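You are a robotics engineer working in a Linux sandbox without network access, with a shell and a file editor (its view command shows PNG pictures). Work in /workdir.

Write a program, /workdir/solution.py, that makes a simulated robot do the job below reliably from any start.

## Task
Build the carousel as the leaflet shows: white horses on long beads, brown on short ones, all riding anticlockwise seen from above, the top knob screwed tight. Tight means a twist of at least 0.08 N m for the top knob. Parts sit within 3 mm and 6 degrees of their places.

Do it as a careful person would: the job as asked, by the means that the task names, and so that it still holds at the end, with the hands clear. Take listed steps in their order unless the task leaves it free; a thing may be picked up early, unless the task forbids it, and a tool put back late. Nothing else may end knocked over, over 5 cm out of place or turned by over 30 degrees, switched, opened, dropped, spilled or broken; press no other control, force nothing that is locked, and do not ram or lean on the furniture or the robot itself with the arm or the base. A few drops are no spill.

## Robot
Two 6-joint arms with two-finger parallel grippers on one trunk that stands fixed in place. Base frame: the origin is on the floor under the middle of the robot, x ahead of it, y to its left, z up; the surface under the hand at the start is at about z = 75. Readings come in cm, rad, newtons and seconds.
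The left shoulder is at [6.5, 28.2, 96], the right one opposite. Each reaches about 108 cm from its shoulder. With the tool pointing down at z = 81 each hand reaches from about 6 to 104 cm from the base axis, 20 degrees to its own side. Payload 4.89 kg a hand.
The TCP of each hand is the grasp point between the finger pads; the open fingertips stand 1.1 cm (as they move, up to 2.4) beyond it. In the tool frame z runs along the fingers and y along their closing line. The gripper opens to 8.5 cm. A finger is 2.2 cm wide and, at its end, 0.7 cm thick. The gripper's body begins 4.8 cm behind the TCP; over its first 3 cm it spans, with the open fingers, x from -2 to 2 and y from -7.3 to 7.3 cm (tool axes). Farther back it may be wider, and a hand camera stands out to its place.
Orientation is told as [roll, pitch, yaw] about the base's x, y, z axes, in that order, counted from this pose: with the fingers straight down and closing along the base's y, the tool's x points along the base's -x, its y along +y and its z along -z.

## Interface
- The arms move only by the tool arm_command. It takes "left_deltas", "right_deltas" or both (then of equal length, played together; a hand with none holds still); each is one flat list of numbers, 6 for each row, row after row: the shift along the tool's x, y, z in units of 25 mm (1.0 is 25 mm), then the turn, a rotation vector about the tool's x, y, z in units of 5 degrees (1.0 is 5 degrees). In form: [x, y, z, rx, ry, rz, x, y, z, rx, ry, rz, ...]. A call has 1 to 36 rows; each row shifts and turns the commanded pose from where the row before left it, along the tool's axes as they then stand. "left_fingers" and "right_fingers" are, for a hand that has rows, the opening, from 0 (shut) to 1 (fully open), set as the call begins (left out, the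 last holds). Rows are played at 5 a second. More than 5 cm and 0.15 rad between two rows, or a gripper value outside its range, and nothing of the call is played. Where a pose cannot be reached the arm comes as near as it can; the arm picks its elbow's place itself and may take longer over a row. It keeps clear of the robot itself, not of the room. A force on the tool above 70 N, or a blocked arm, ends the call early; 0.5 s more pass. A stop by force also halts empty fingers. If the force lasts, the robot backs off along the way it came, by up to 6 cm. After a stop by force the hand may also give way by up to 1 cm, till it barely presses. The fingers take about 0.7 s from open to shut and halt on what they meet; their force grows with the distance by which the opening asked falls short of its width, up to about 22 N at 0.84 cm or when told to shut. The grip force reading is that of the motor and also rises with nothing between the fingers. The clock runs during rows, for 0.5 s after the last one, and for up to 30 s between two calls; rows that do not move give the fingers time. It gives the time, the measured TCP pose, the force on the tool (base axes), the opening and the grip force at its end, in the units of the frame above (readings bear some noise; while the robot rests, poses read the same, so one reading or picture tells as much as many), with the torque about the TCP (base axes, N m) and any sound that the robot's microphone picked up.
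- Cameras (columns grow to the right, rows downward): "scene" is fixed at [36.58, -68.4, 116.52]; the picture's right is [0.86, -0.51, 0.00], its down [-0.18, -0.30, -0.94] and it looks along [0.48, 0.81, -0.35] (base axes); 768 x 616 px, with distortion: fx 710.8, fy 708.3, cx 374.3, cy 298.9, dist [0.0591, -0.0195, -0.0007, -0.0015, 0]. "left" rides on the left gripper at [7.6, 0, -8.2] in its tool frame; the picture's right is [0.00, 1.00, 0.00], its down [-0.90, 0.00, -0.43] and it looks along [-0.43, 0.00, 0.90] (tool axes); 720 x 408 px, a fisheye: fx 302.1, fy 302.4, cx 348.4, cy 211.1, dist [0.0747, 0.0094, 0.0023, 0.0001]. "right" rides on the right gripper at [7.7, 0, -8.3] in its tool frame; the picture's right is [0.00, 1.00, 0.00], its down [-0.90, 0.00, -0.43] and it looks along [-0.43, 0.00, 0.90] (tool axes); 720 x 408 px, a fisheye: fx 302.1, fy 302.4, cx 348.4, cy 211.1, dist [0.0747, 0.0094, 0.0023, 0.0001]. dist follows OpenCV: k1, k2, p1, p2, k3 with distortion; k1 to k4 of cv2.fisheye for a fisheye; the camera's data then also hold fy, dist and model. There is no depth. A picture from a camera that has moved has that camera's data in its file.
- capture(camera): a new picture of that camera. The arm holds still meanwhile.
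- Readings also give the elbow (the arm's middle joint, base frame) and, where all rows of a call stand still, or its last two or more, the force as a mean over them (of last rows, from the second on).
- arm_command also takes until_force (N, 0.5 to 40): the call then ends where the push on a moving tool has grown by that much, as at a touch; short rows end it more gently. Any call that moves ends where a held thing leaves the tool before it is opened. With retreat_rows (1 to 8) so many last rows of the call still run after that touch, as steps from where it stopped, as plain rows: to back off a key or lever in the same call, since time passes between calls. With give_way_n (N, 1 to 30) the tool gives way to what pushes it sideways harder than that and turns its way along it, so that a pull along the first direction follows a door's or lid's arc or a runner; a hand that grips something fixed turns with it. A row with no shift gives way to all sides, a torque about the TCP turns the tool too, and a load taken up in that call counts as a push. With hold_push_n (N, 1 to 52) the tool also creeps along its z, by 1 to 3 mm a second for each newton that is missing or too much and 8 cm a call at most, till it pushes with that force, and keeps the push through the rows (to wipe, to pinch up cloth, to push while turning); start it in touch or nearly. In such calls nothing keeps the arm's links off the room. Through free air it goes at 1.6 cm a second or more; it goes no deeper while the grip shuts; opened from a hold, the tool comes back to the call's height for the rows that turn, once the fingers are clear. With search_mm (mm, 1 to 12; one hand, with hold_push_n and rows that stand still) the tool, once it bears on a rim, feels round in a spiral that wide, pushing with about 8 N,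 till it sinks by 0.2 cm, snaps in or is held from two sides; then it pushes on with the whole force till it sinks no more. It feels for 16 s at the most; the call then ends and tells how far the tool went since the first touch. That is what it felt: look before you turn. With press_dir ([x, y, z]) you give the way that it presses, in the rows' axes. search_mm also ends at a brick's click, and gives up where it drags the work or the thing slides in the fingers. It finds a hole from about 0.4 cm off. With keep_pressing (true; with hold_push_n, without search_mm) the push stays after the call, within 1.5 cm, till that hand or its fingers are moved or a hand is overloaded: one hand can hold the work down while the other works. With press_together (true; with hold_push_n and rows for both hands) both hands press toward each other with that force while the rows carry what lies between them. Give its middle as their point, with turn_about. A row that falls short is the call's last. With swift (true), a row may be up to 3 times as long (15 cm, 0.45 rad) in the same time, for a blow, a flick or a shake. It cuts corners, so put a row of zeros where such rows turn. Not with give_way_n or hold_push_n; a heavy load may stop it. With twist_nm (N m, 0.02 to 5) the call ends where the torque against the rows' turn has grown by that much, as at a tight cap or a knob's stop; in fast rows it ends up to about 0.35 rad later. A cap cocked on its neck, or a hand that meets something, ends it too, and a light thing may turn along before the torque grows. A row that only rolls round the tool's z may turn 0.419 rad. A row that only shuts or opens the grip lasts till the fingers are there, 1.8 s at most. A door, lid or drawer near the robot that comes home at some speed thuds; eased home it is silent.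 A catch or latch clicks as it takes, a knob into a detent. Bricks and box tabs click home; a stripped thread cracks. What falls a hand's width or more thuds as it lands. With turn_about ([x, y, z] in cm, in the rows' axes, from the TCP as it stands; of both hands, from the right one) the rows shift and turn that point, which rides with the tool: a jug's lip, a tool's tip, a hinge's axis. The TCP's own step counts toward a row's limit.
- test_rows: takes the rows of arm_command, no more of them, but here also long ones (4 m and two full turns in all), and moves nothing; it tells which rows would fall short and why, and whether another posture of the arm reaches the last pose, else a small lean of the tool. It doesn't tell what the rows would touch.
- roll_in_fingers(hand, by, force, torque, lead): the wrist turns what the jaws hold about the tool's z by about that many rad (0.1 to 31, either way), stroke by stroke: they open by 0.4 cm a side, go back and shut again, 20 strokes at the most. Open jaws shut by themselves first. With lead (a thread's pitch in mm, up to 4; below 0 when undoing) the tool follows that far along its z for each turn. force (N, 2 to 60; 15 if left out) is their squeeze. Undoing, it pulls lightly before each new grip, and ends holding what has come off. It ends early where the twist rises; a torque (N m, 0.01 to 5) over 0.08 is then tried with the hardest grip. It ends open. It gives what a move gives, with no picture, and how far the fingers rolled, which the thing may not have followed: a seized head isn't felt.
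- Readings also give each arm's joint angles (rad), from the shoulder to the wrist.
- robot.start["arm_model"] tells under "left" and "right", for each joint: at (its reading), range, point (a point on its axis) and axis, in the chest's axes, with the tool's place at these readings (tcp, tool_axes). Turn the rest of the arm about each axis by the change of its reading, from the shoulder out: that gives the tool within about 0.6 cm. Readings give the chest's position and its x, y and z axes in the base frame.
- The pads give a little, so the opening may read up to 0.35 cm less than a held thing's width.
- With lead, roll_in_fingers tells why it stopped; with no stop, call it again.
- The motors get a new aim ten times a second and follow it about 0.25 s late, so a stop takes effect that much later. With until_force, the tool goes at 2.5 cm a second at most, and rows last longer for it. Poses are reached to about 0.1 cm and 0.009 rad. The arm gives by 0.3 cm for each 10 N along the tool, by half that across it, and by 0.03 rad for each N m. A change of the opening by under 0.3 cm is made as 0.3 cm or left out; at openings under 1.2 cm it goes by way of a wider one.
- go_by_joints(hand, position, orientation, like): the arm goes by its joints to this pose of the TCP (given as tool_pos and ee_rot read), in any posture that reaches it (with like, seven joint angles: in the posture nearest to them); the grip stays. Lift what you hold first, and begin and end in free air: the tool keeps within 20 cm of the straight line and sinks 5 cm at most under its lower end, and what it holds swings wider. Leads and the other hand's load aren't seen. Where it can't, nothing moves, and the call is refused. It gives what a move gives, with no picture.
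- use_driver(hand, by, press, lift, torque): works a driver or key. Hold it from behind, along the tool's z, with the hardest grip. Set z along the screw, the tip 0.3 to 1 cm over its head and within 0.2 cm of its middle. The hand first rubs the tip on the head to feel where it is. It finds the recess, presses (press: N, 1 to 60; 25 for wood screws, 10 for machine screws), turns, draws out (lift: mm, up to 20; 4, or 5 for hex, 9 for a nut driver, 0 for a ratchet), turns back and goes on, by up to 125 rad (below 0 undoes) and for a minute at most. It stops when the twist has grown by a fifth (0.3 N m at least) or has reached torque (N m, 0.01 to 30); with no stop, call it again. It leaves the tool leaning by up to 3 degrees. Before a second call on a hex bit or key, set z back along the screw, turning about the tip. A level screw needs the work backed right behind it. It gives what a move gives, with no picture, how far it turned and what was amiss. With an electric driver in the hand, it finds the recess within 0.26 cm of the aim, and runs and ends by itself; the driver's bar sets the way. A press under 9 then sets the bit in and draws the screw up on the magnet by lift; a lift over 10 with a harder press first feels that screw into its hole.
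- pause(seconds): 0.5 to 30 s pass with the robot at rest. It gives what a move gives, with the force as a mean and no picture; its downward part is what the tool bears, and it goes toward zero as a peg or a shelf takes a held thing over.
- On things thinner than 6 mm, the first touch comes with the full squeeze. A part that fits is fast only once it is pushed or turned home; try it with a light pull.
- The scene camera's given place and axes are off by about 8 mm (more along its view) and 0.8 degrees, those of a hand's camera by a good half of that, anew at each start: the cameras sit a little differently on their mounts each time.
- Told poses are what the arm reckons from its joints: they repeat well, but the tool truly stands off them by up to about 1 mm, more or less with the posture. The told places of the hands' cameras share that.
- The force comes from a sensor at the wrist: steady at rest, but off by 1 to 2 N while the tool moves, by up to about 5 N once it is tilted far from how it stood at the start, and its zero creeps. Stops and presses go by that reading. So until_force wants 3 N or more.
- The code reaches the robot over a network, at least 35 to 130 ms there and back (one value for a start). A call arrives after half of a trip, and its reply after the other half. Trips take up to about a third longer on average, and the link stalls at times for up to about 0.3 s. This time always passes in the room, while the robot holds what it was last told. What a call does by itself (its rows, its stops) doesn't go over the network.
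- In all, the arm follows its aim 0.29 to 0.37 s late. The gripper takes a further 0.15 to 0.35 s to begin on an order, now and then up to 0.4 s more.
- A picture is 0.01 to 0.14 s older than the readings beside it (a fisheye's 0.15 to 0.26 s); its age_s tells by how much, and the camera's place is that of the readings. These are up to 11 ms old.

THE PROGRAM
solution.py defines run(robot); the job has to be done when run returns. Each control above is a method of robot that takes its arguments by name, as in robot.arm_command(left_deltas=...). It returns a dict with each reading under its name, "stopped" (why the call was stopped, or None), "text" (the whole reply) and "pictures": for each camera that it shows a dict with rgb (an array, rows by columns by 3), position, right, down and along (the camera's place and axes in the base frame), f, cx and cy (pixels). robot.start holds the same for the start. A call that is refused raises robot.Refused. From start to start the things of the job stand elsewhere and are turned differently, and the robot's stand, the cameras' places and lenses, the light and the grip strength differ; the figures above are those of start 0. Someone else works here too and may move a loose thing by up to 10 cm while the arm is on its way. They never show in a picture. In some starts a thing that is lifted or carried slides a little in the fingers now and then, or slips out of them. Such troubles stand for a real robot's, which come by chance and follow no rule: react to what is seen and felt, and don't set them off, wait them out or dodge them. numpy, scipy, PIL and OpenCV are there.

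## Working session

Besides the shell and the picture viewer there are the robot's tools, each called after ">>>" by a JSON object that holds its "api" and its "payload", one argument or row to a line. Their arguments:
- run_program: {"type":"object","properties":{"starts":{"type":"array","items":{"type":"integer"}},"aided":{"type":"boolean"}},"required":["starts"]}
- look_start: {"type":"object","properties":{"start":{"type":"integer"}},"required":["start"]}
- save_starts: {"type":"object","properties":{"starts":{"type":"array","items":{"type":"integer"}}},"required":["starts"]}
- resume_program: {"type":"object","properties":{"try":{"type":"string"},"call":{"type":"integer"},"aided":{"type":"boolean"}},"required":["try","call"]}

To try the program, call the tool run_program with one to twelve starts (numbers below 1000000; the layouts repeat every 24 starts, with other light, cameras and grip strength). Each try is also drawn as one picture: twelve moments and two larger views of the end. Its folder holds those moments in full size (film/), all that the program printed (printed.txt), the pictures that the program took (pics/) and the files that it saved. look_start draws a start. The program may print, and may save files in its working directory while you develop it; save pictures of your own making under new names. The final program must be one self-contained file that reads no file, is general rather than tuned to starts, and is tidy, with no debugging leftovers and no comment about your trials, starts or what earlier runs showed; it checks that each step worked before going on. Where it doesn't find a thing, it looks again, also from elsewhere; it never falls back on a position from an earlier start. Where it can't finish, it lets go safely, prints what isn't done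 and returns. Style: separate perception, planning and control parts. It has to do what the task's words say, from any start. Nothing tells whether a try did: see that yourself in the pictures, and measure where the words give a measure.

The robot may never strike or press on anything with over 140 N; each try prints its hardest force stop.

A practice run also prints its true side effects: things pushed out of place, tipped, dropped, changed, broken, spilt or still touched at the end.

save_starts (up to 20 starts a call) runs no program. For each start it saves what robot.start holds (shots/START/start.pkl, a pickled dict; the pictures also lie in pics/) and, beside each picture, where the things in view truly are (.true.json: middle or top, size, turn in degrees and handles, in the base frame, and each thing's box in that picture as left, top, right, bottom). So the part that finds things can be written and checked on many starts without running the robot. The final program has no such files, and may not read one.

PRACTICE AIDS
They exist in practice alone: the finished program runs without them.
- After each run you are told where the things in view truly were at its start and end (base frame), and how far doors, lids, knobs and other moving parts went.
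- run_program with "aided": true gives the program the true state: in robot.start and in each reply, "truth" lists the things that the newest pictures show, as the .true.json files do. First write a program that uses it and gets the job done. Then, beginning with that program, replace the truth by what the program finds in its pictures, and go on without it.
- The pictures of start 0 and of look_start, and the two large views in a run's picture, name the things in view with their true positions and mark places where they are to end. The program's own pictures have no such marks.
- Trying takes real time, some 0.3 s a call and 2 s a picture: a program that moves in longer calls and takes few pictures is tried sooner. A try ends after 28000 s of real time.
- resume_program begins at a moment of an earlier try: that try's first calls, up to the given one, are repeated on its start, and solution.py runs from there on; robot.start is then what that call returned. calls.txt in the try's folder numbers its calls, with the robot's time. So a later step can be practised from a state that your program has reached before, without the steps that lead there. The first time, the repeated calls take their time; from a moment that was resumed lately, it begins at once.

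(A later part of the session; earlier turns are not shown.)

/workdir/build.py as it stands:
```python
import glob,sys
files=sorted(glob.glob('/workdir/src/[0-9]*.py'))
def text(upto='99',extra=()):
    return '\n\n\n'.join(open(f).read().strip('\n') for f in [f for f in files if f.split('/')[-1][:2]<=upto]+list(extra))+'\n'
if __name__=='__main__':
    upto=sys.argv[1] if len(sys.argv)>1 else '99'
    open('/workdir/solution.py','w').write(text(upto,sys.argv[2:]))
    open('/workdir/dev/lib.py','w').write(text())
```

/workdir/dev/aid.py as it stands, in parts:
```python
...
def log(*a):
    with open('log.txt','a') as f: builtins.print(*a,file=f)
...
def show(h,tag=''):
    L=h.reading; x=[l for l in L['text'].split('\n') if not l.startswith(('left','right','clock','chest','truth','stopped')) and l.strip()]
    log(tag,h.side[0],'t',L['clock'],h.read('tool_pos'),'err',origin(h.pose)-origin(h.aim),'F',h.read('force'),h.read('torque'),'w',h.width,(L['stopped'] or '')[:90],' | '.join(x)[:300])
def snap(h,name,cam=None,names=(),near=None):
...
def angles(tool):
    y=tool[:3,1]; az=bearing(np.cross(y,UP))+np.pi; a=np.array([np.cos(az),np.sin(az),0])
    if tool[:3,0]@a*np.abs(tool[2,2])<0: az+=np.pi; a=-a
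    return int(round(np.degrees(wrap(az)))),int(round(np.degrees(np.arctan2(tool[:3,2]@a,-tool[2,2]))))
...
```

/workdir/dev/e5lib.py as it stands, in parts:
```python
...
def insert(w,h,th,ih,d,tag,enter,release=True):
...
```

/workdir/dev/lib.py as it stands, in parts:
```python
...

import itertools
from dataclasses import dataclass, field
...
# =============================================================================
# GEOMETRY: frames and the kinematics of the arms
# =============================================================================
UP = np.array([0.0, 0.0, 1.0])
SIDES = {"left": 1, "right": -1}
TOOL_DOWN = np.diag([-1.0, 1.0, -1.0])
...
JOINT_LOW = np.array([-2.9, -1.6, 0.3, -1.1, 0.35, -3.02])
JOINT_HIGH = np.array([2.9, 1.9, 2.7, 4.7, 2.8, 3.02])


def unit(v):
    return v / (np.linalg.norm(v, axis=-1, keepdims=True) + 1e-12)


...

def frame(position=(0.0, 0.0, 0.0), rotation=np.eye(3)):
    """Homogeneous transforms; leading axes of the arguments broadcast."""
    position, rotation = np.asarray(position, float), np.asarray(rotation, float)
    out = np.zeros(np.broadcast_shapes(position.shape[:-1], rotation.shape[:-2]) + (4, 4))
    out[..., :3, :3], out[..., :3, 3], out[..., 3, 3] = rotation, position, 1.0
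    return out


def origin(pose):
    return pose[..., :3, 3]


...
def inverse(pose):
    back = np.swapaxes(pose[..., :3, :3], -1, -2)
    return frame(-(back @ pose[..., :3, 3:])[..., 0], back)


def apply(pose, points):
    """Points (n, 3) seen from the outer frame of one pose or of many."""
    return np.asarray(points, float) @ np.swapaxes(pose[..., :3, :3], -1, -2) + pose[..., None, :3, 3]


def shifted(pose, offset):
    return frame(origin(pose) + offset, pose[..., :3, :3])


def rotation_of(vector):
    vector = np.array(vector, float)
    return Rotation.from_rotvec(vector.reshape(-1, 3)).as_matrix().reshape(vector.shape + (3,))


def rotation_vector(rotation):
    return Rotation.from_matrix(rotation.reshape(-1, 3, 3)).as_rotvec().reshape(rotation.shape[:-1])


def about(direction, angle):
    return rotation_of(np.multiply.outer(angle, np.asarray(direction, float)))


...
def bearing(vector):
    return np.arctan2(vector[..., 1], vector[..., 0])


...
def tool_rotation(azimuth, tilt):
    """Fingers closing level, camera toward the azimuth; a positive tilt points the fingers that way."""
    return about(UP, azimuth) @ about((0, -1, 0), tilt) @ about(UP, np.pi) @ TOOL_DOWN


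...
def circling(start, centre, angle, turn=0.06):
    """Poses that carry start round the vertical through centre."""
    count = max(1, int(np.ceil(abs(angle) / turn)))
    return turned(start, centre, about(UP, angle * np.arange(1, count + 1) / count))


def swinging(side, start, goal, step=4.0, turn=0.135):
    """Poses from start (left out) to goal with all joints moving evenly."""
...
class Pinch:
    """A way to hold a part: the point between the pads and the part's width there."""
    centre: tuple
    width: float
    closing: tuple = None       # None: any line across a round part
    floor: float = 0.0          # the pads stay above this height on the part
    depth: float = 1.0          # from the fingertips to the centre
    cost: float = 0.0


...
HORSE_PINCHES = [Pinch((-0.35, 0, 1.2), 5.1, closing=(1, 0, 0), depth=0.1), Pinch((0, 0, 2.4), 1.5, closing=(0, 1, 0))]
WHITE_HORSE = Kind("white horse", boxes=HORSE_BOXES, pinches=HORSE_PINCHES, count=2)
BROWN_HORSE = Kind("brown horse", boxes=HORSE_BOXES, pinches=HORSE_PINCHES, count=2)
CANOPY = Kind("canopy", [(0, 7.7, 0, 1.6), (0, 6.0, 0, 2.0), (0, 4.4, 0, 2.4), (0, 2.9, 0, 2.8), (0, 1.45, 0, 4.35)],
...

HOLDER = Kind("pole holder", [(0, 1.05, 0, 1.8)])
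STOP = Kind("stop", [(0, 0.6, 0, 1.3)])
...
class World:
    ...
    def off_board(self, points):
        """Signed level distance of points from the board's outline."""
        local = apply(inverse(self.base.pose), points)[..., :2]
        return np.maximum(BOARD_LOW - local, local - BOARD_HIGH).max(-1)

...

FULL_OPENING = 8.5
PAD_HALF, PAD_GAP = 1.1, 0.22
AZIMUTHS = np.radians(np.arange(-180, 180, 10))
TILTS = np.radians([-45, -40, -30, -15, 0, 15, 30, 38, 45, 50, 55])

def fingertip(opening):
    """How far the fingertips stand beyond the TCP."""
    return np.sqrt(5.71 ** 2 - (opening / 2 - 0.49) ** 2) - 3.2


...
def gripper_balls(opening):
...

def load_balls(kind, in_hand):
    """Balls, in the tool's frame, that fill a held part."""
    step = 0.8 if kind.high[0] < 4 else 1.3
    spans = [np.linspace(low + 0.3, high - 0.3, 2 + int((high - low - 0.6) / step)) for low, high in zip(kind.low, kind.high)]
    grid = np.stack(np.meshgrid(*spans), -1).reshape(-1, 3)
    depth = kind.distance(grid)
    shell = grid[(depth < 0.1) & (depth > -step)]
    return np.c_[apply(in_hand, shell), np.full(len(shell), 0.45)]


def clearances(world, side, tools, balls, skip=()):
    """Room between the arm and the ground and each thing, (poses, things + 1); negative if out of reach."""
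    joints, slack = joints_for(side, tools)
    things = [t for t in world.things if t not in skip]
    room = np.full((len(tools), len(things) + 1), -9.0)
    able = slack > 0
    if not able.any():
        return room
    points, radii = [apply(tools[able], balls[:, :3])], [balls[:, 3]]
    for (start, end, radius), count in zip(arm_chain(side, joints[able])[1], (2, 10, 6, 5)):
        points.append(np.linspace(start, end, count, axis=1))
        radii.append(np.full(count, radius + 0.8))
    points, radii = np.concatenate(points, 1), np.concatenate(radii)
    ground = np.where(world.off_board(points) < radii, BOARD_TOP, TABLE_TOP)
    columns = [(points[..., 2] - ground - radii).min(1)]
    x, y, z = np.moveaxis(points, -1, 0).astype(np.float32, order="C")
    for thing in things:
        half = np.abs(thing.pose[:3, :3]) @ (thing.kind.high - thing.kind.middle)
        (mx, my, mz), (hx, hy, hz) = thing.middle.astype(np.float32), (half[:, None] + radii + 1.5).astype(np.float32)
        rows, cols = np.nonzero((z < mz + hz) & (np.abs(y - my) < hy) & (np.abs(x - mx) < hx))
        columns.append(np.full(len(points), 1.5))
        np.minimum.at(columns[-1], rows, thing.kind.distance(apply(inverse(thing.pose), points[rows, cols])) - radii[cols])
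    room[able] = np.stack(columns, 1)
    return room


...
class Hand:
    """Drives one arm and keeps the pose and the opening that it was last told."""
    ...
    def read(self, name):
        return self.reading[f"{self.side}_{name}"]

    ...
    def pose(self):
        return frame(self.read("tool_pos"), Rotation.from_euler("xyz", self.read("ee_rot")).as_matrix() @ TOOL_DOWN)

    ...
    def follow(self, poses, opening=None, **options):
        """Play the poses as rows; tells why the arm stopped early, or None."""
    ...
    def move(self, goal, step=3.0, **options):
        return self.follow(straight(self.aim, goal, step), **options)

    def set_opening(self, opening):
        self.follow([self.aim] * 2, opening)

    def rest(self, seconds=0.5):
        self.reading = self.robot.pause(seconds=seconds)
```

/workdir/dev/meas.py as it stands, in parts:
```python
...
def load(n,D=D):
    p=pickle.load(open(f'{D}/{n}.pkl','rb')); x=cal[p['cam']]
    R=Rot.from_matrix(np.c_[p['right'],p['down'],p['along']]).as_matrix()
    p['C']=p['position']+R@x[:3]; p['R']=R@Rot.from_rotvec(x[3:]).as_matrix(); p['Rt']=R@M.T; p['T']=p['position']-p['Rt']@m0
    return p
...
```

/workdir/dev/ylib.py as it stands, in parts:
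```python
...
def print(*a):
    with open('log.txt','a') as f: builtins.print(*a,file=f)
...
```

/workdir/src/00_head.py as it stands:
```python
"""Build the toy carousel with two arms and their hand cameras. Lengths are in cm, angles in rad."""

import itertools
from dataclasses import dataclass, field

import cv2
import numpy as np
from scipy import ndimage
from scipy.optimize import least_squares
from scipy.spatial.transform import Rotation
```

View /workdir/v/a.png

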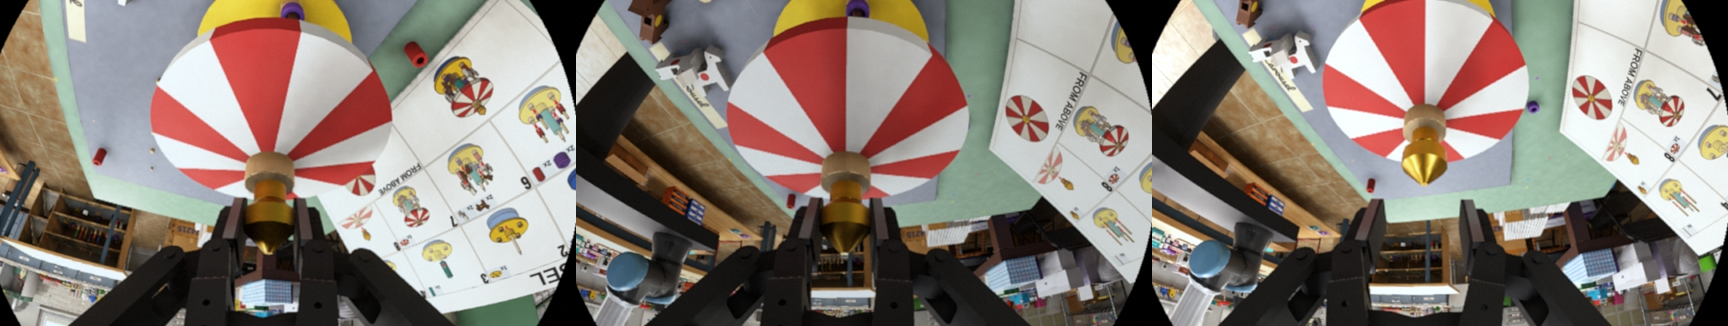

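```bash
cd /workdir; cat > dev/e9.py <<'EOF'
def run(robot):
    h=Hand(robot,'left')
    B=np.array([85,4.35,75.9]); z=93.2
    def tool(az,z): return frame(B*(1,1,0)+UP*(z+2.9),tool_rotation(np.radians(az+180),np.radians(-30)))
    h.follow(swinging('left',h.aim,tool(-20,z+4))); 
    for a in (-20,-10,0,10,20):
        h.move(tool(a,z+4)); h.rest(1); show(h,'free %d'%a)
    h.move(tool(20,z),1); h.rest(1); show(h,'free'); h.set_opening(0); h.rest(1); show(h,'closed')
    D=(h.aim[:3,:3].T@-UP).tolist()
    h.follow([h.aim]*5,hold_push_n=15,press_dir=D); h.rest(1); show(h,'pressed')
    for i in range(12):
        h.follow(np.concatenate([circling(h.aim,B,np.radians(-3),.03)]),hold_push_n=15,press_dir=D); show(h,' '); h.rest(1); show(h,'more %s'%(angles(h.pose),))
        if i%4==3: snap(h,'k%d'%i,names=['knob','canopy'])
    h.set_opening(4.3); h.rest(1); show(h,'open'); h.set_opening(0); h.rest(1); show(h,'closed')
    h.follow([h.aim]*5,hold_push_n=15,press_dir=D); h.rest(1); show(h,'pressed')
    for i in range(8):
        h.follow(np.concatenate([circling(h.aim,B,np.radians(3),.03)]),hold_push_n=15,press_dir=D); h.rest(1); show(h,'undo %s'%(angles(h.pose),))
    snap(h,'k20',names=['knob','canopy'])
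    h.set_opening(4.3); h.move(shifted(h.aim,UP*4))
EOF
python build.py 99 dev/aid.py dev/e5lib.py dev/e9.py; tail -3 runs/010_start0/calls.txt
```

```text
317 584.3 s arm_command
318 585.4 s pause
319 585.4 s capture
```

>>> {"api": "resume_program", "payload": {
  "try": "010_start0",
  "call": 318,
  "aided": true
}}

```text
start 0: the program ran to its end; ended at 680 s after 73 calls; force stops 0; side effects: none; picture: runs/011_start0/film.png
truly, at the start (base frame, cm): carousel deck middle [89.3, 34.7, 77.6], turned 143.0 degrees; centre column middle [66.6, 23.4, 80.1], turned -167.0 degrees; striped canopy middle [86.5, -23.0, 78.1], turned -90.0 degrees; carousel pole middle [74.0, 29.5, 81.2], turned -90.0 degrees; long bead middle [98.8, 11.5, 76.5], turned 108.0 degrees; carousel horse middle [71.8, -3.9, 78.7], turned 84.0 degrees; carousel pole middle [74.0, 24.5, 81.2], turned -90.0 degrees; short bead middle [98.1, -11.5, 75.7], turned -91.0 degrees; carousel horse middle [79.9, 16.2, 78.7], turned -61.0 degrees; carousel pole middle [74.0, 19.5, 81.2], turned -90.0 degrees; long bead middle [64.3, -25.3, 77.4], turned 178.0 degrees; carousel horse middle [66.4, 9.0, 78.7], turned -15.0 degrees; carousel pole middle [74.0, 14.5, 81.2], turned -90.0 degrees; short bead middle [69.6, 2.6, 76.6], turned -30.0 degrees; carousel horse middle [67.7, 15.1, 78.7], turned 40.0 degrees; top knob middle [74.0, -26.5, 77.8], turned -90.0 degrees
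truly, at the end (base frame, cm): carousel deck middle [85.0, 4.4, 79.8], turned 24.0 degrees; centre column middle [85.0, 4.3, 85.7], turned 66.0 degrees; striped canopy middle [85.1, 4.3, 90.9], turned 172.0 degrees; carousel pole middle [74.0, 29.5, 81.2], turned -90.0 degrees; long bead middle [98.8, 11.5, 76.5], turned 108.0 degrees; carousel horse middle [67.9, 6.4, 76.6], turned -5.0 degrees; carousel pole middle [74.0, 24.5, 81.2], turned -90.0 degrees; short bead middle [98.1, -11.5, 75.7], turned -91.0 degrees; carousel horse middle [79.9, 16.2, 78.7], turned -61.0 degrees; carousel pole middle [74.0, 19.5, 81.2], turned -90.0 degrees; long bead middle [64.3, -25.3, 77.4], turned 178.0 degrees; carousel horse middle [66.4, 9.0, 78.7], turned -15.0 degrees; short bead middle [86.9, 9.3, 81.0], turned -174.0 degrees; carousel horse middle [67.7, 15.1, 78.7], turned 40.0 degrees; top knob middle [85.0, 4.3, 95.1], turned -179.0 degrees; carousel base middle [85.0, 4.3, 85.0], turned 140.0 degrees
```

```bash
cd /workdir; cut -c1-170 runs/011_start0/log.txt
```

```text
free -20 l t 591.0 [85.02, 4.32, 100.07] err [ 0.02 -0.03 -0.03] F [1.8, 1.9, 2.0] [-0.2, 0.35, -0.19] w 4.31  
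free -10 l t 593.6 [84.99, 4.38, 100.12] err [-0.01  0.03  0.02] F [1.1, 1.2, 2.2] [-0.12, 0.27, -0.12] w 4.31  
free 0 l t 596.2 [85.0, 4.33, 100.13] err [ 0.   -0.02  0.03] F [1.5, 1.4, 1.4] [-0.16, 0.26, -0.13] w 4.31  
free 10 l t 598.8 [85.0, 4.33, 100.1] err [ 0.   -0.02 -0.  ] F [1.2, 2.0, 0.8] [-0.24, 0.18, -0.14] w 4.31  
free 20 l t 601.4 [84.94, 4.34, 100.09] err [-0.06 -0.01 -0.01] F [1.0, 1.4, 1.1] [-0.17, 0.18, -0.1] w 4.31  
free l t 604.4 [84.94, 4.3, 96.12] err [-0.06 -0.05  0.02] F [1.9, 1.6, 1.4] [-0.2, 0.33, -0.08] w 4.31  
closed l t 607.6 [84.95, 4.3, 96.13] err [-0.05 -0.05  0.03] F [1.1, 0.1, 1.8] [-0.16, 0.26, -0.06] w 2.75  
pressed l t 610.8 [84.96, 4.3, 96.11] err [0.01 0.01 0.  ] F [-0.3, 0.7, 15.3] [-0.2, 0.26, -0.09] w 2.75  
  l t 611.9 [84.96, 4.29, 96.03] err [0. 0. 0.] F [0.6, 1.5, 13.1] [-0.24, 0.23, 0.04] w 2.75  
more (-162, -30) l t 613.4 [84.97, 4.29, 96.03] err [0.01 0.   0.  ] F [0.3, 1.1, 13.1] [-0.19, 0.22, 0.02] w 2.75  
  l t 614.5 [84.97, 4.31, 95.93] err [0. 0. 0.] F [0.6, 0.0, 14.2] [-0.18, 0.19, 0.03] w 2.75  
more (-166, -30) l t 616.0 [84.97, 4.31, 95.93] err [0. 0. 0.] F [0.9, 0.4, 14.3] [-0.18, 0.25, -0.01] w 2.75  
  l t 617.1 [84.99, 4.34, 95.87] err [0. 0. 0.] F [1.4, 1.0, 14.5] [-0.35, 0.33, -0.01] w 2.75  
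more (-169, -30) l t 618.6 [84.99, 4.34, 95.87] err [0. 0. 0.] F [1.5, 1.2, 14.1] [-0.31, 0.33, -0.04] w 2.75  
  l t 619.7 [85.0, 4.35, 95.82] err [0. 0. 0.] F [0.9, 1.2, 12.6] [-0.24, 0.2, 0.05] w 2.72  
more (-172, -30) l t 621.2 [85.0, 4.35, 95.82] err [0. 0. 0.] F [1.0, 1.9, 12.7] [-0.28, 0.24, -0.02] w 2.72  
k3 l t 622.3 [85.01, 4.35, 95.82] err [0.01 0.   0.  ] F [1.0, 1.7, 12.8] [-0.26, 0.24, -0.04] w 2.72  
   T striped canopy [85.0, 4.4, 90.9] 165.0 0 [88.7, 93.0]
   T top knob [85.0, 4.4, 95.1] 161.0 0 [93.2, 97.0]
  l t 623.4 [85.02, 4.33, 95.77] err [0. 0. 0.] F [0.7, 1.8, 14.9] [-0.27, 0.27, 0.07] w 2.72  
more (-174, -30) l t 624.9 [85.02, 4.33, 95.77] err [0. 0. 0.] F [0.7, 1.9, 14.6] [-0.26, 0.24, 0.02] w 2.72  
  l t 626.0 [85.0, 4.34, 95.69] err [0. 0. 0.] F [0.6, 0.0, 14.0] [-0.17, 0.29, 0.19] w 2.75  
more (-177, -30) l t 627.5 [85.0, 4.34, 95.69] err [0. 0. 0.] F [0.6, 0.3, 14.4] [-0.19, 0.31, 0.11] w 2.75  
  l t 628.6 [84.99, 4.36, 95.64] err [0. 0. 0.] F [3.7, 0.8, 14.5] [-0.12, 0.2, 0.04] w 2.75  
more (180, -30) l t 630.1 [85.03, 4.34, 95.66] err [ 0.04 -0.02  0.02] F [0.6, -0.2, 14.2] [-0.14, 0.21, 0.01] w 2.75  
  l t 631.2 [85.01, 4.34, 95.61] err [0. 0. 0.] F [2.3, 1.8, 14.4] [-0.16, 0.31, 0.06] w 2.75  
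more (177, -30) l t 632.7 [85.01, 4.33, 95.61] err [ 0.   -0.01  0.  ] F [1.9, 2.0, 14.4] [-0.17, 0.27, 0.01] w 2.75  
k7 l t 633.8 [85.01, 4.33, 95.61] err [ 0.   -0.01  0.  ] F [1.5, 1.9, 14.1] [-0.14, 0.2, -0.01] w 2.75  
   T striped canopy [85.0, 4.3, 90.9] 163.0 0 [88.7, 93.1]
   T top knob [85.0, 4.4, 95.1] 160.0 0 [93.2, 97.0]
  l t 634.9 [85.02, 4.34, 95.55] err [0. 0. 0.] F [2.9, -0.5, 14.3] [-0.17, 0.23, 0.05] w 2.75  
more (173, -30) l t 636.4 [85.01, 4.34, 95.55] err [-0.01  0.    0.  ] F [2.6, 0.5, 14.9] [-0.29, 0.3, -0.08] w 2.75  
  l t 637.5 [84.99, 4.34, 95.52] err [0. 0. 0.] F [3.4, 1.0, 13.8] [-0.19, 0.14, -0.01] w 2.72  
more (170, -30) l t 639.0 [85.0, 4.35, 95.52] err [0.01 0.01 0.  ] F [0.6, 0.6, 14.0] [-0.16, 0.18, -0.05] w 2.72  
  l t 640.0 [85.02, 4.35, 95.5] err [0. 0. 0.] F [0.0, 0.6, 14.7] [-0.2, 0.09, 0.02] w 2.72  
more (168, -30) l t 641.6 [85.02, 4.35, 95.5] err [0. 0. 0.] F [0.0, 0.6, 15.0] [-0.17, 0.12, -0.02] w 2.72  
  l t 642.6 [85.04, 4.37, 95.51] err [0. 0. 0.] F [1.4, 1.8, 15.3] [-0.02, 0.29, 0.14] w 2.75  
more (165, -30) l t 644.2 [85.04, 4.37, 95.51] err [0. 0. 0.] F [1.2, 1.7, 15.4] [0.01, 0.28, 0.08] w 2.75  
k11 l t 645.2 [85.04, 4.36, 95.51] err [ 0.   -0.01  0.  ] F [1.1, 1.6, 15.3] [0.02, 0.27, 0.05] w 2.75  
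   T striped canopy [85.0, 4.3, 90.9] 152.0 0 [88.7, 93.1]
   T top knob [85.0, 4.4, 95.1] 159.0 0 [93.2, 97.0]
open l t 648.7 [85.04, 4.37, 95.52] err [0.   0.   0.01] F [1.4, 1.2, 1.9] [-0.1, 0.29, -0.13] w 4.31  
closed l t 651.9 [85.03, 4.37, 95.53] err [-0.01  0.    0.02] F [1.0, 0.9, 1.9] [-0.08, 0.25, -0.13] w 2.75  
pressed l t 655.1 [85.04, 4.36, 95.52] err [0.01 0.   0.  ] F [0.3, 1.7, 14.5] [-0.15, 0.25, -0.14] w 2.75  
undo (167, -30) l t 657.7 [85.04, 4.36, 95.52] err [0. 0. 0.] F [0.9, 1.5, 15.1] [-0.12, 0.26, -0.26] w 2.72  
undo (170, -30) l t 660.3 [85.04, 4.36, 95.51] err [0. 0. 0.] F [1.6, 2.4, 15.6] [-0.27, 0.34, -0.33] w 2.72  
undo (173, -30) l t 662.9 [85.05, 4.35, 95.51] err [0. 0. 0.] F [1.6, 3.1, 14.5] [-0.24, 0.32, -0.3] w 2.72  
undo (176, -30) l t 665.5 [85.05, 4.34, 95.51] err [ 0.   -0.01  0.  ] F [0.4, 2.9, 15.4] [-0.22, 0.22, -0.27] w 2.72  
undo (179, -30) l t 668.2 [85.05, 4.35, 95.51] err [0. 0. 0.] F [1.2, 1.0, 15.1] [-0.1, 0.27, -0.18] w 2.72  
undo (-178, -30) l t 670.8 [85.06, 4.34, 95.51] err [0. 0. 0.] F [0.7, 2.2, 15.0] [-0.18, 0.32, -0.19] w 2.72  
undo (-175, -30) l t 673.5 [85.06, 4.34, 95.51] err [0. 0. 0.] F [0.8, 2.8, 15.1] [-0.11, 0.21, -0.22] w 2.72  
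undo (-172, -30) l t 676.1 [85.06, 4.32, 95.51] err [ 0.   -0.01  0.  ] F [0.7, 3.3, 14.5] [-0.32, 0.21, -0.23] w 2.72  
k20 l t 677.2 [85.06, 4.32, 95.51] err [ 0.   -0.01  0.  ] F [0.9, 3.5, 15.0] [-0.34, 0.27, -0.22] w 2.72  
   T striped canopy [85.1, 4.3, 90.9] 172.0 0 [88.7, 93.0]
   T top knob [85.0, 4.3, 95.1] -179.0 0 [93.2, 97.0]
```

```bash
cd /workdir; cat > dev/crop.py <<'EOF'
import sys,pickle,numpy as np,cv2
# usage: crop.py cols half scale run/name:u:v ...
cols,half,sc=int(sys.argv[1]),int(sys.argv[2]),float(sys.argv[3]); ims=[]
for a in sys.argv[4:]:
    n,u,v=a.split(':'); u,v=int(u),int(v)
    im=pickle.load(open(f'/workdir/runs/{n}.pkl','rb'))['rgb'][:,:,::-1]
    im=cv2.copyMakeBorder(im,half,half,half,half,0)[v:v+2*half,u:u+2*half]
    im=(255*(im/255.)**.7).astype(np.uint8)
    ims.append(cv2.resize(im,None,fx=sc,fy=sc,interpolation=cv2.INTER_CUBIC))
while len(ims)%cols: ims.append(ims[0]*0)
cv2.imwrite('/workdir/v/a.png',np.vstack([np.hstack(ims[i:i+cols]) for i in range(0,len(ims),cols)]))
EOF
python dev/crop.py 4 55 4 007_start0/bead_seat:340:270 007_start0/bead_out:340:240 007_start0/pole_pre:300:210 007_start0/pole_hov:345:280 007_start0/bead_hov:340:270 008_start0/horse_held:320:250 008_start0/horse_hov2:320:255 008_start0/horse_srch:320:255 008_start0/horse_pre:325:210 008_start0/horse_pre:210:95 007_start0/pole_seat:650:150 009_start0/k1:335:250
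```

```text
(no output)
```

View /workdir/v/a.png

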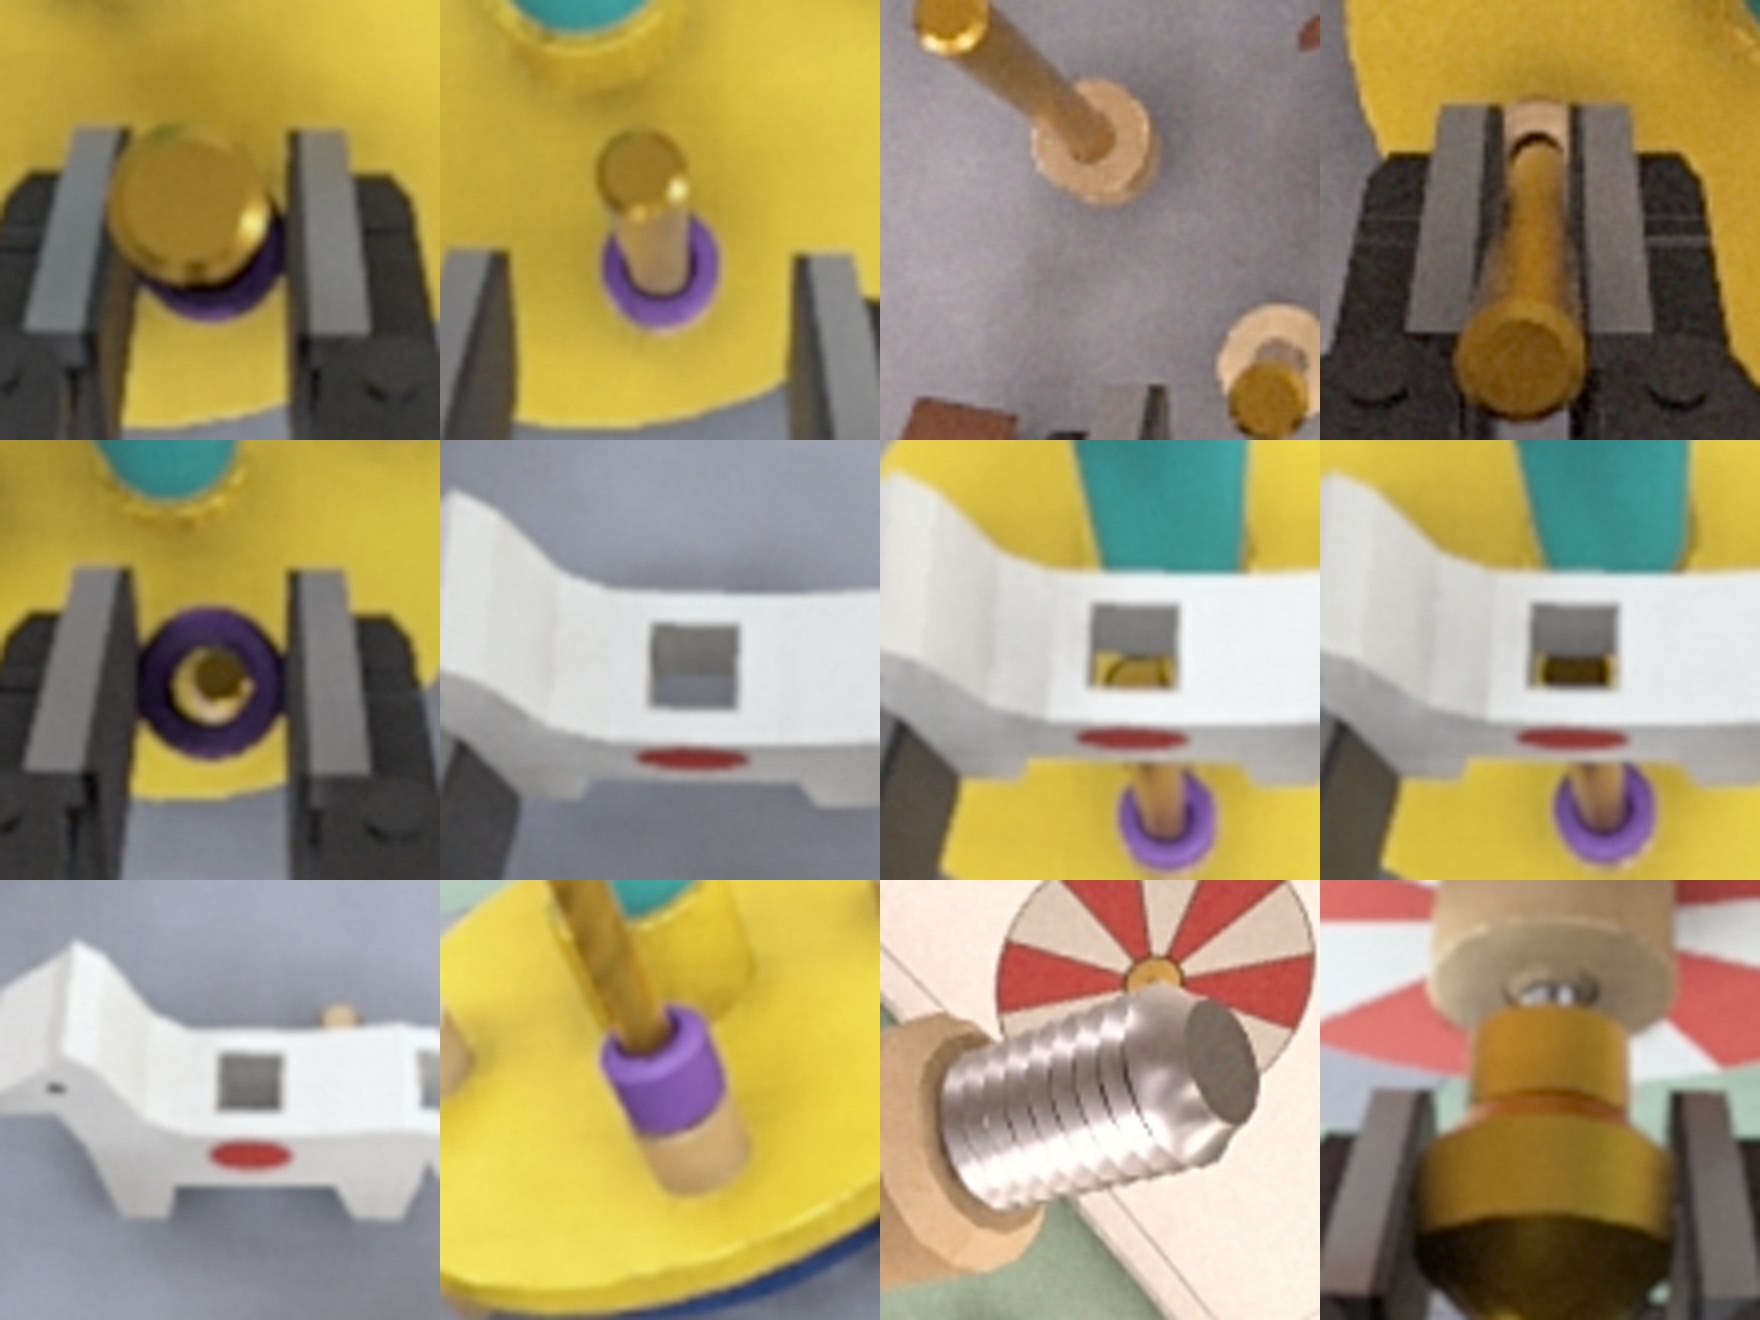

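```bash
cd /workdir && cat > src/20_kit.py <<'EOF'
# =============================================================================
# THE KIT: shapes of the parts and of the board that they come on
# =============================================================================

TABLE_TOP, BOARD_TOP = 75.0, 75.9
BOARD_LOW, BOARD_HIGH = np.array([-24.0, -40.0]), np.array([10.0, 40.0])
DECK_SEAT, CANOPY_SEAT, KNOB_REST, SPINDLE_TOP = 2.2, 12.8, 17.9, 18.2
SOCKET_RING, SOCKET_FLOOR, SOCKET_TOP, HORSE_BELLY = 5.2, 0.8, 2.2, 1.5
SOCKETS = about(UP, np.radians([0, 90, 180, 270]))[:, :, 0] * SOCKET_RING


class Solid:
    """An anticlockwise profile, swept round z as (r, z) or, given a thickness, drawn out along y as (x, z)."""
    CELL = 0.02

    def __init__(self, colour, profile, thickness=None, at=(0, 0, 0)):
        self.colour, self.thickness, self.at = colour, thickness, np.array(at, float)
        self.profile = np.array(profile, float)
        self.corner, self.far_corner = self.profile.min(0) - self.CELL, self.profile.max(0) + self.CELL
        mask = np.zeros(np.round((self.far_corner - self.corner) / self.CELL).astype(int)[::-1] + 1, np.uint8)
        cv2.fillPoly(mask, [np.round((self.profile - self.corner) / self.CELL).astype(np.int32)], 1)
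        self.field = (ndimage.distance_transform_edt(1 - mask) - ndimage.distance_transform_edt(mask)).T * self.CELL
        (x0, z0), (x1, z1) = self.profile.min(0), self.profile.max(0)
        self.low = self.at + ((x0, -thickness / 2, z0) if thickness else (-x1, -x1, z0))
        self.high = self.at + ((x1, thickness / 2, z1) if thickness else (x1, x1, z1))

    def distance(self, points):
        x, y, z = np.moveaxis(points - self.at, -1, 0)
        flat = np.stack([x if self.thickness else np.hypot(x, y), z], -1)
        inner = np.clip(flat, self.corner, self.far_corner)
        cell = ((inner - self.corner) / self.CELL + 0.5).astype(int)
        depth = self.field[cell[..., 0], cell[..., 1]]
        beside = np.abs(y) - self.thickness / 2 if self.thickness else np.full(x.shape, -np.inf)
        outside = ((flat - inner) ** 2).sum(-1) + np.maximum(depth, 0) ** 2 + np.maximum(beside, 0) ** 2
        return np.sqrt(outside) + np.minimum(np.maximum(depth, beside), 0)

    def edges(self, eye, spacing):
        """Points where an outline may lie as seen from eye, with tangents and outward normals: (n, 3, 3)."""
        found = []
        lifted = np.insert(self.profile, 1, 0.0, axis=1)
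        runs = np.roll(lifted, -1, 0) - lifted
        normals = unit(np.cross((0, 1, 0), runs))
        sideways = np.array([0.0, 1.0, 0.0])
        for start, run, normal, before in zip(lifted, runs, normals, np.roll(normals, 1, 0)):
            count = int(np.ceil(np.linalg.norm(run) / spacing))
            line = start + run * (np.arange(count)[:, None] + 0.5) / count
            convex = before @ run < 0
            if self.thickness:
                found += [(p + side * self.thickness / 2, run, normal + side) for side in (sideways, -sideways) for p in line]
                ys = np.linspace(-0.35, 0.35, 1 + int(self.thickness / spacing)) * self.thickness
                found += [(start + y * sideways, sideways, normal + before) for y in ys if convex]
                continue
            if convex and start[0] > 0:
                turns = about(UP, np.linspace(0, 2 * np.pi, int(np.clip(6.3 * start[0] / spacing, 14, 90)), endpoint=False))
                found += list(np.array([start, sideways, normal + before]) @ turns.transpose(0, 2, 1))
            view = eye - self.at
            grazing = (normal @ start - normal[2] * view[2]) / (normal[0] * np.hypot(*view[:2]) + 1e-9)
            if normal[0] > 0.1 and abs(run[2]) > 0.25 and abs(grazing) < 1:
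                for turn in about(UP, bearing(view) + np.arccos(grazing) * np.array([1, -1])):
                    found += [np.array([p, run, normal]) @ turn.T for p in line]
        found = np.array(found)
        found[:, 0] += self.at
        return found


def tube(colour, bore, radius, bottom, top, chamfer=0.0, at=(0, 0, 0)):
    rim = [(radius, bottom), (radius, top)]
    if chamfer:
        rim = [(radius - chamfer, bottom), (radius, bottom + chamfer), (radius, top - chamfer), (radius - chamfer, top)]
    return Solid(colour, [(bore, bottom), *rim, (bore, top)], at=at)


def horse(colour):
    rear = [(-2.2, 0), (-1.5, 0), (-1.2, 1.5), (-0.45, 1.5), (-0.45, 3.3), (-1.7, 3.45), (-2.3, 3.3)]
    front = [(0.45, 1.5), (1.2, 1.5), (1.4, 0), (2.1, 0), (2.2, 3.0), (2.4, 4.0), (3.2, 3.9), (3.2, 4.4),
             (2.3, 5.2), (2.0, 5.6), (1.6, 5.3), (1.4, 4.0), (0.8, 3.3), (0.45, 3.3)]
    flank = [(-0.6, 1.5), (0.6, 1.5), (0.6, 3.3), (-0.6, 3.3)]
    tail = [(-2.9, 1.3), (-2.4, 2.3), (-2.2, 3.25), (-2.65, 3.2), (-2.95, 2.1)]
    return ([Solid(colour, rear, 1.5), Solid(colour, front, 1.5)]
            + [Solid(colour, plate, 0.3, (0, y, 0)) for plate in (flank, tail) for y in (-0.6, 0.6)])


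@dataclass
class Pinch:
    """A way to hold a part: the point between the pads and the part's width there."""
    centre: tuple
    width: float
    closing: tuple = None       # None: any line across a round part
    floor: float = 0.0          # the pads stay above this height on the part
    depth: float = 1.0          # from the fingertips to the centre
    cost: float = 0.0


@dataclass(eq=False)
class Kind:
    """A shape with z along its hole and the origin at its foot."""
    name: str
    solids: list
    pinches: list = field(default_factory=list)
    count: int = 1

    def __post_init__(self):
        self.low, self.high = np.min([s.low for s in self.solids], 0), np.max([s.high for s in self.solids], 0)
        self.middle, self.height = (self.low + self.high) / 2, self.high[2]
        self.radius = np.linalg.norm(self.high - self.middle)
        self.colour, self.round = self.solids[0].colour, not self.solids[0].thickness

    def distance(self, points):
        return np.min([solid.distance(points) for solid in self.solids], 0)


HORSE_PINCHES = [Pinch((-0.35, 0, 1.1), 5.1, closing=(1, 0, 0), depth=0.1), Pinch((0, 0, 2.4), 1.5, closing=(0, 1, 0))]
BASE = Kind("base", [tube("blue", 0, 6.0, 0, 2.0), tube("wood", 0, 0.5, 2.0, 17.1), tube("steel", 0, 0.3, 17.0, SPINDLE_TOP, 0.1)])
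DECK = Kind("deck", [tube("yellow", 0.56, 7.5, 0, SOCKET_FLOOR), tube("yellow", 0.56, 1.6, 0.5, 3.4)]
            + [tube("wood", 0.44, 0.9, SOCKET_FLOOR, SOCKET_TOP, at=at) for at in SOCKETS],
            [Pinch((0, 0, 2.4), 3.2, floor=0.9)])
COLUMN = Kind("column", [tube("teal", 0.58, 1.35, 0, 8.4)], [Pinch((0, 0, 4.2), 2.7), Pinch((0, 0, 6.8), 2.7)])
POLE = Kind("pole", [tube("gold", 0, 0.4, 0, 10.6, 0.08)], count=4,
            pinches=[Pinch((0, 0, 5.0), 0.8), Pinch((0, 0, 7.0), 0.8, cost=0.3), Pinch((0, 0, 9.2), 0.8, cost=0.8)])
LONG_BEAD = Kind("long bead", [tube("red", 0.5, 0.9, 0, 3.0, 0.1)], [Pinch((0, 0, 1.8), 1.8)], count=2)
SHORT_BEAD = Kind("short bead", [tube("purple", 0.5, 0.9, 0, 1.4, 0.1)], [Pinch((0, 0, 0.9), 1.8)], count=2)
WHITE_HORSE = Kind("white horse", horse("white"), HORSE_PINCHES, count=2)
BROWN_HORSE = Kind("brown horse", horse("brown"), HORSE_PINCHES, count=2)
CANOPY = Kind("canopy", [Solid("striped", [(1.4, 1.2), (7.5, 1.2), (7.5, 0), (7.7, 0), (7.7, 1.3), (1.4, 2.85)]),
                         tube("wood", 0.56, 1.4, 1.2, 4.35)], [Pinch((0, 0, 3.7), 2.8, floor=2.8)])
KNOB = Kind("knob", [Solid("gold", [(0, 0), (0.9, 0), (0.9, 1.0), (1.4, 1.5), (1.4, 2.5), (0.15, 3.8), (0, 3.8)])],
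            [Pinch((0, 0, 2.0), 2.8)])
LOOSE_KINDS = [DECK, CANOPY, COLUMN, POLE, WHITE_HORSE, BROWN_HORSE, KNOB, LONG_BEAD, SHORT_BEAD]

HOLDER = Kind("pole holder", [tube("wood", 0.44, 1.05, 0, 1.8)])
STOP = Kind("stop", [tube("wood", 0, 0.6, 0, 1.3)])
PEG = Kind("peg", [tube("wood", 0, 0.4, 0, 0.9)])
RAILS = Kind("rails", [Solid("wood", [(x, 0), (x + 0.6, 0), (x + 0.6, 0.6), (x, 0.6)], 4.5) for x in (-1.4, 0.8)])
LEAFLET = Kind("leaflet", [Solid("white", [(0, -1), (13, -1), (13, 27), (11, 27)], 50)])
FIXTURES = ([(HOLDER, -11, y) for y in (10, 15, 20, 25)] + [(PEG, -11, y) for y in (31, -10, -15, -20, -25)]
            + [(STOP, x, y) for x in (-4.8, 4.8) for y in (-4.8, 4.8)]
            + [(RAILS, x, y) for x in (-3.1, 5.0) for y in (-13, 13)] + [(LEAFLET, 16, 0)])


@dataclass(eq=False)
class Thing:
    kind: Kind
    pose: np.ndarray
    loose: bool = True

    @property
    def middle(self):
        return apply(self.pose, [self.kind.middle])[0]

    @property
    def upright(self):
        return self.pose[2, 2] > 0.9

    def distance(self, points):
        return self.kind.distance(apply(inverse(self.pose), points))


class World:
    """What is known of the table: the board's place and every thing's pose."""

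    def __init__(self, base):
        self.board, self.base = base, Thing(BASE, base, loose=False)
        self.things = [self.base] + [Thing(kind, base @ frame((x, y, 0)), loose=False) for kind, x, y in FIXTURES]

    @property
    def centre(self):
        return origin(self.base.pose)

    def of(self, kind, loose=True):
        return [t for t in self.things if t.kind is kind and t.loose == loose]

    def off_board(self, points):
        """Signed level distance of points from the board's outline."""
        local = apply(inverse(self.board), points)[..., :2]
        return np.maximum(BOARD_LOW - local, local - BOARD_HIGH).max(-1)

    def ground(self, points):
        return np.where(self.off_board(points) < 0, BOARD_TOP, TABLE_TOP)
EOF
python - <<'EOF'
s=open('/workdir/src/50_planning.py').read()
i=s.index('def fingertip'); j=s.index('def load_balls')
g=s[i:j]
open('/workdir/src/50_planning.py','w').write((s[:i]+s[j:]).replace("FULL_OPENING = 8.5\nPAD_HALF, PAD_GAP = 1.1, 0.22\n","PAD_GAP = 0.22\n").replace("thing.kind.distance(apply(inverse(thing.pose), points[rows, cols]))","thing.distance(points[rows, cols])"))
t=open('/workdir/src/10_geometry.py').read()
t=t.replace("JOINT_HIGH = np.array([2.9, 1.9, 2.7, 4.7, 2.8, 3.02])\n","JOINT_HIGH = np.array([2.9, 1.9, 2.7, 4.7, 2.8, 3.02])\nFULL_OPENING, PAD_HALF = 8.5, 1.1\n").replace("frames and the kinematics of the arms","frames, the kinematics of the arms and the shape of the gripper")
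open('/workdir/src/10_geometry.py','w').write(t+'\n\n'+g.rstrip()+'\n')
EOF
cat > src/30_camera.py <<'EOF'
# =============================================================================
# PERCEPTION: pictures, the camera's mount and colours
# =============================================================================

LENS_RADIUS = 365
WORK_AREA = np.stack(np.meshgrid(np.arange(64, 97, 0.7), np.arange(-36, 37, 0.7), [BOARD_TOP]), -1).reshape(-1, 3)


class View:
    """A picture of a hand's fisheye camera, with the pose of the hand that took it."""

    def __init__(self, picture, tool, opening, mount=np.eye(4)):
        self.rgb, self.tool, self.opening = np.asarray(picture["rgb"]), tool, opening
        self.focal, self.centre = np.array([picture["f"], picture["fy"]]), np.array([picture["cx"], picture["cy"]])
        self.lens = np.r_[1.0, picture["dist"][:4]]
        axes = Rotation.from_matrix(np.stack([picture["right"], picture["down"], picture["along"]], 1))
        self.told = frame(picture["position"], axes.as_matrix())
        self.camera = self.told @ mount
        self.gripper = gripper_balls(opening)
        self.gripper = self.gripper[self.gripper[:, 0] < 2.5]

    @property
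    def eye(self):
        return origin(self.camera)

    def bent(self, angle):
        return angle * np.polynomial.polynomial.polyval(angle ** 2, self.lens)

    def project(self, points):
        local = (points - self.eye) @ self.camera[:3, :3]
        across = np.hypot(local[..., 0], local[..., 1]) + 1e-9
        scale = self.bent(np.arctan2(across, local[..., 2])) / across
        return self.centre + self.focal * local[..., :2] * scale[..., None]

    def local_rays(self, pixels):
        flat = (pixels - self.centre) / self.focal
        angles = np.linspace(0, 1.6, 2000)
        angle = np.interp(np.linalg.norm(flat, axis=-1), self.bent(angles), angles)[..., None]
        return np.concatenate([unit(flat) * np.sin(angle), np.cos(angle)], -1)

    def in_frame(self, pixels):
        inside = ((pixels > 1) & (pixels < np.array(self.rgb.shape[1::-1]) - 2)).all(-1)
        return inside & (np.linalg.norm(pixels - self.centre, axis=-1) < LENS_RADIUS)

    def behind_fingers(self, points):
        """Which of the points (n, 3) the hand hides."""
        centres = apply(self.tool, self.gripper[:, :3]) - self.eye
        reach = np.linalg.norm(points - self.eye, axis=1)[:, None]
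        along = np.minimum(unit(points - self.eye) @ centres.T, reach)
        gaps = (centres ** 2).sum(1) - 2 * along * (unit(points - self.eye) @ centres.T) + along ** 2
        return (gaps < self.gripper[:, 3] ** 2).any(1)

    @functools.cached_property
    def clear(self):
        """Mask of the pixels that show the room and not the hand or the lens's rim."""
        pixels = np.stack(np.meshgrid(np.arange(self.rgb.shape[1]), np.arange(self.rgb.shape[0])), -1)
        mask = self.in_frame(pixels).astype(np.uint8)
        centres = apply(self.tool, self.gripper[:, :3])
        sizes = 1.15 * self.focal[0] * self.gripper[:, 3] / np.linalg.norm(centres - self.eye, axis=1)
        for (u, v), size in zip(np.clip(self.project(centres), -2000, 2000), sizes):
            cv2.circle(mask, (int(u), int(v)), int(size + 1), 0, -1)
        return mask

    def sample(self, image, points):
        """Values of an image at the nearest pixels of points, and which of them are in clear view."""
        pixels = np.clip(self.project(points) + 0.5, 0, np.array(self.rgb.shape[1::-1]) - 1).astype(int)
        return image[pixels[..., 1], pixels[..., 0]], self.clear[pixels[..., 1], pixels[..., 0]] > 0

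    @functools.cached_property
    def tints(self):
        """Brightness, red-green and blue-yellow of each pixel, as log ratios to the board's colour."""
        logs = np.log(cv2.GaussianBlur(self.rgb.astype(np.float32), (0, 0), 0.8) + 12)
        tints = logs @ np.array([[1 / 3, 1, -0.5], [1 / 3, -1, -0.5], [1 / 3, 0, 1]], np.float32)
        values, seen = self.sample(tints, WORK_AREA)
        values = values[seen] if seen.sum() > 50 else tints[self.clear > 0]
        trials = values[::len(values) // 200 + 1]
        near = (np.abs(trials[:, None] - values[None, ::4]) < (0.25, 0.05, 0.05)).all(2)
        greyness = np.exp(-np.maximum(0, -0.25 - trials[:, 2]) * 5 - np.maximum(0, -0.1 - trials[:, 1]) * 20)
        return tints - np.median(values[::4][near[np.argmax(near.sum(1) * greyness)]], axis=0)


def find_mount(views):
    """How a camera truly sits against its told pose, from features matched between its pictures."""
    features = []
    for view in views:
        grey = cv2.createCLAHE(2.0, (6, 4)).apply(cv2.cvtColor(view.rgb, cv2.COLOR_RGB2GRAY))
        sift = cv2.SIFT_create(1500, contrastThreshold=0.02, enable_precise_upscale=True)
        points, marks = sift.detectAndCompute(grey, cv2.erode(view.clear, np.ones((25, 25), np.uint8)))
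        features.append((view.local_rays(np.array([p.pt for p in points])), np.sqrt(marks / marks.sum(1, keepdims=True))))
    pairs, rays = [], []
    for i, j in itertools.combinations(range(len(views)), 2):
        likeness = features[i][1] @ features[j][1].T
        best, ranked = likeness.argmax(1), np.sort(likeness, 1)
        good = (likeness.argmax(0)[best] == np.arange(len(best))) & (1 - ranked[:, -1] < 0.7 * (1 - ranked[:, -2]))
        pairs += [(i, j)] * good.sum()
        rays += list(zip(features[i][0][good], features[j][0][best[good]]))
    pairs, rays, told = np.array(pairs), np.array(rays), np.array([view.told for view in views])

    def mount(x):
        return frame(x[:3], rotation_of(x[3:]))

    def misses(x):
        cameras = (told @ mount(x))[pairs]
        lines = np.einsum("nkij,nkj->nki", cameras[..., :3, :3], rays)
        normals = np.cross((origin(cameras[:, 1]) - origin(cameras[:, 0]))[:, None], lines)
        return views[0].focal[0] * (normals[:, 0] * lines[:, 1]).sum(1) / np.sqrt((normals ** 2).sum((1, 2)))

    x, usual = np.zeros(6), np.repeat([1.0, 0.02], 3)
    for scale, cut in ((3, 15), (1, 4), (0.4, 2)):
        kept = np.abs(misses(x)) < cut
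        x = least_squares(lambda x: np.r_[misses(x)[kept], 0.4 * x / usual], x, loss="cauchy", f_scale=scale, x_scale=usual).x
    return mount(x)
EOF
sed -i 's/^import itertools/import functools\nimport itertools/' src/00_head.py
cat > dev/data.py <<'EOF'
import sys,os,pickle,time,glob; sys.path[:0]=['/workdir/dev','/workdir']
from lib import *
import lib
exec(open('/workdir/dev/aid.py').read())
from tr import truth
def load(run,name,mount=np.eye(4)):
    p=pickle.load(open(f'/workdir/runs/{run}/{name}.pkl','rb')); t=p['tool'][p['cam']]
    v=View(p,frame(t[0],Rotation.from_euler('xyz',t[1]).as_matrix()@TOOL_DOWN),t[2],mount); v.cam=p['cam']; v.truth=p.get('truth'); v.name=run+'/'+name
    return v
def survey(run,names={'left':[f'L{i}' for i in range(7)],'right':[f'R{i}' for i in range(7)]}):
    f=f'/workdir/runs/{run}/mount.pkl'
    if not os.path.exists(f): pickle.dump({s:find_mount([load(run,n) for n in names[s]]) for s in SIDES},open(f,'wb'))
    m=pickle.load(open(f,'rb'))
    return [load(run,n,m[s]) for s in SIDES for n in names[s]],m
def loadm(run,name,m):
    v=load(run,name); v.camera=v.told@m[v.cam]; return v
EOF
python build.py; python - <<'EOF'
import sys; sys.path[:0]=['/workdir/dev']
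from data import *
t=time.time()
V,m=survey('005_start0'); print(time.time()-t); c=pickle.load(open('/workdir/dev/cal005.pkl','rb'))
for s in SIDES: print(origin(m[s]),np.degrees(rotation_vector(m[s][:3,:3])),c[s][:3],np.degrees(c[s][3:]))
for s in (0,7,11,14,20,22): survey(f'004_start{s}')
ims=[]
for v in (V[0],V[8],loadm('007_start0','pole_hov',m),loadm('008_start0','horse_hov',m),loadm('008_start0','can_hov',m),loadm('006_start0','deck_hov',m)):
    t=v.tints; im=v.rgb[...,::-1].copy(); im[v.clear==0]=im[v.clear==0]//2+np.array([0,60,0],np.uint8)
    b=(np.abs(t)<(.25,.05,.05)).all(2); im[b]=im[b]//2+np.array([100,0,0],np.uint8); ims.append(im)
cv2.imwrite('/workdir/v/a.png',np.vstack([np.hstack(ims[i:i+2]) for i in (0,2,4)]))
EOF
```

```text
2.386695384979248
[ 0.55 -0.05 -1.15] [ 0.12 -0.08 -0.39] [ 0.55 -0.05 -1.17] [ 0.11 -0.08 -0.4 ]
[ 0.27 -0.23 -0.35] [-0.35 -0.07  0.14] [ 0.25 -0.3  -0.33] [-0.41 -0.06  0.14]
```

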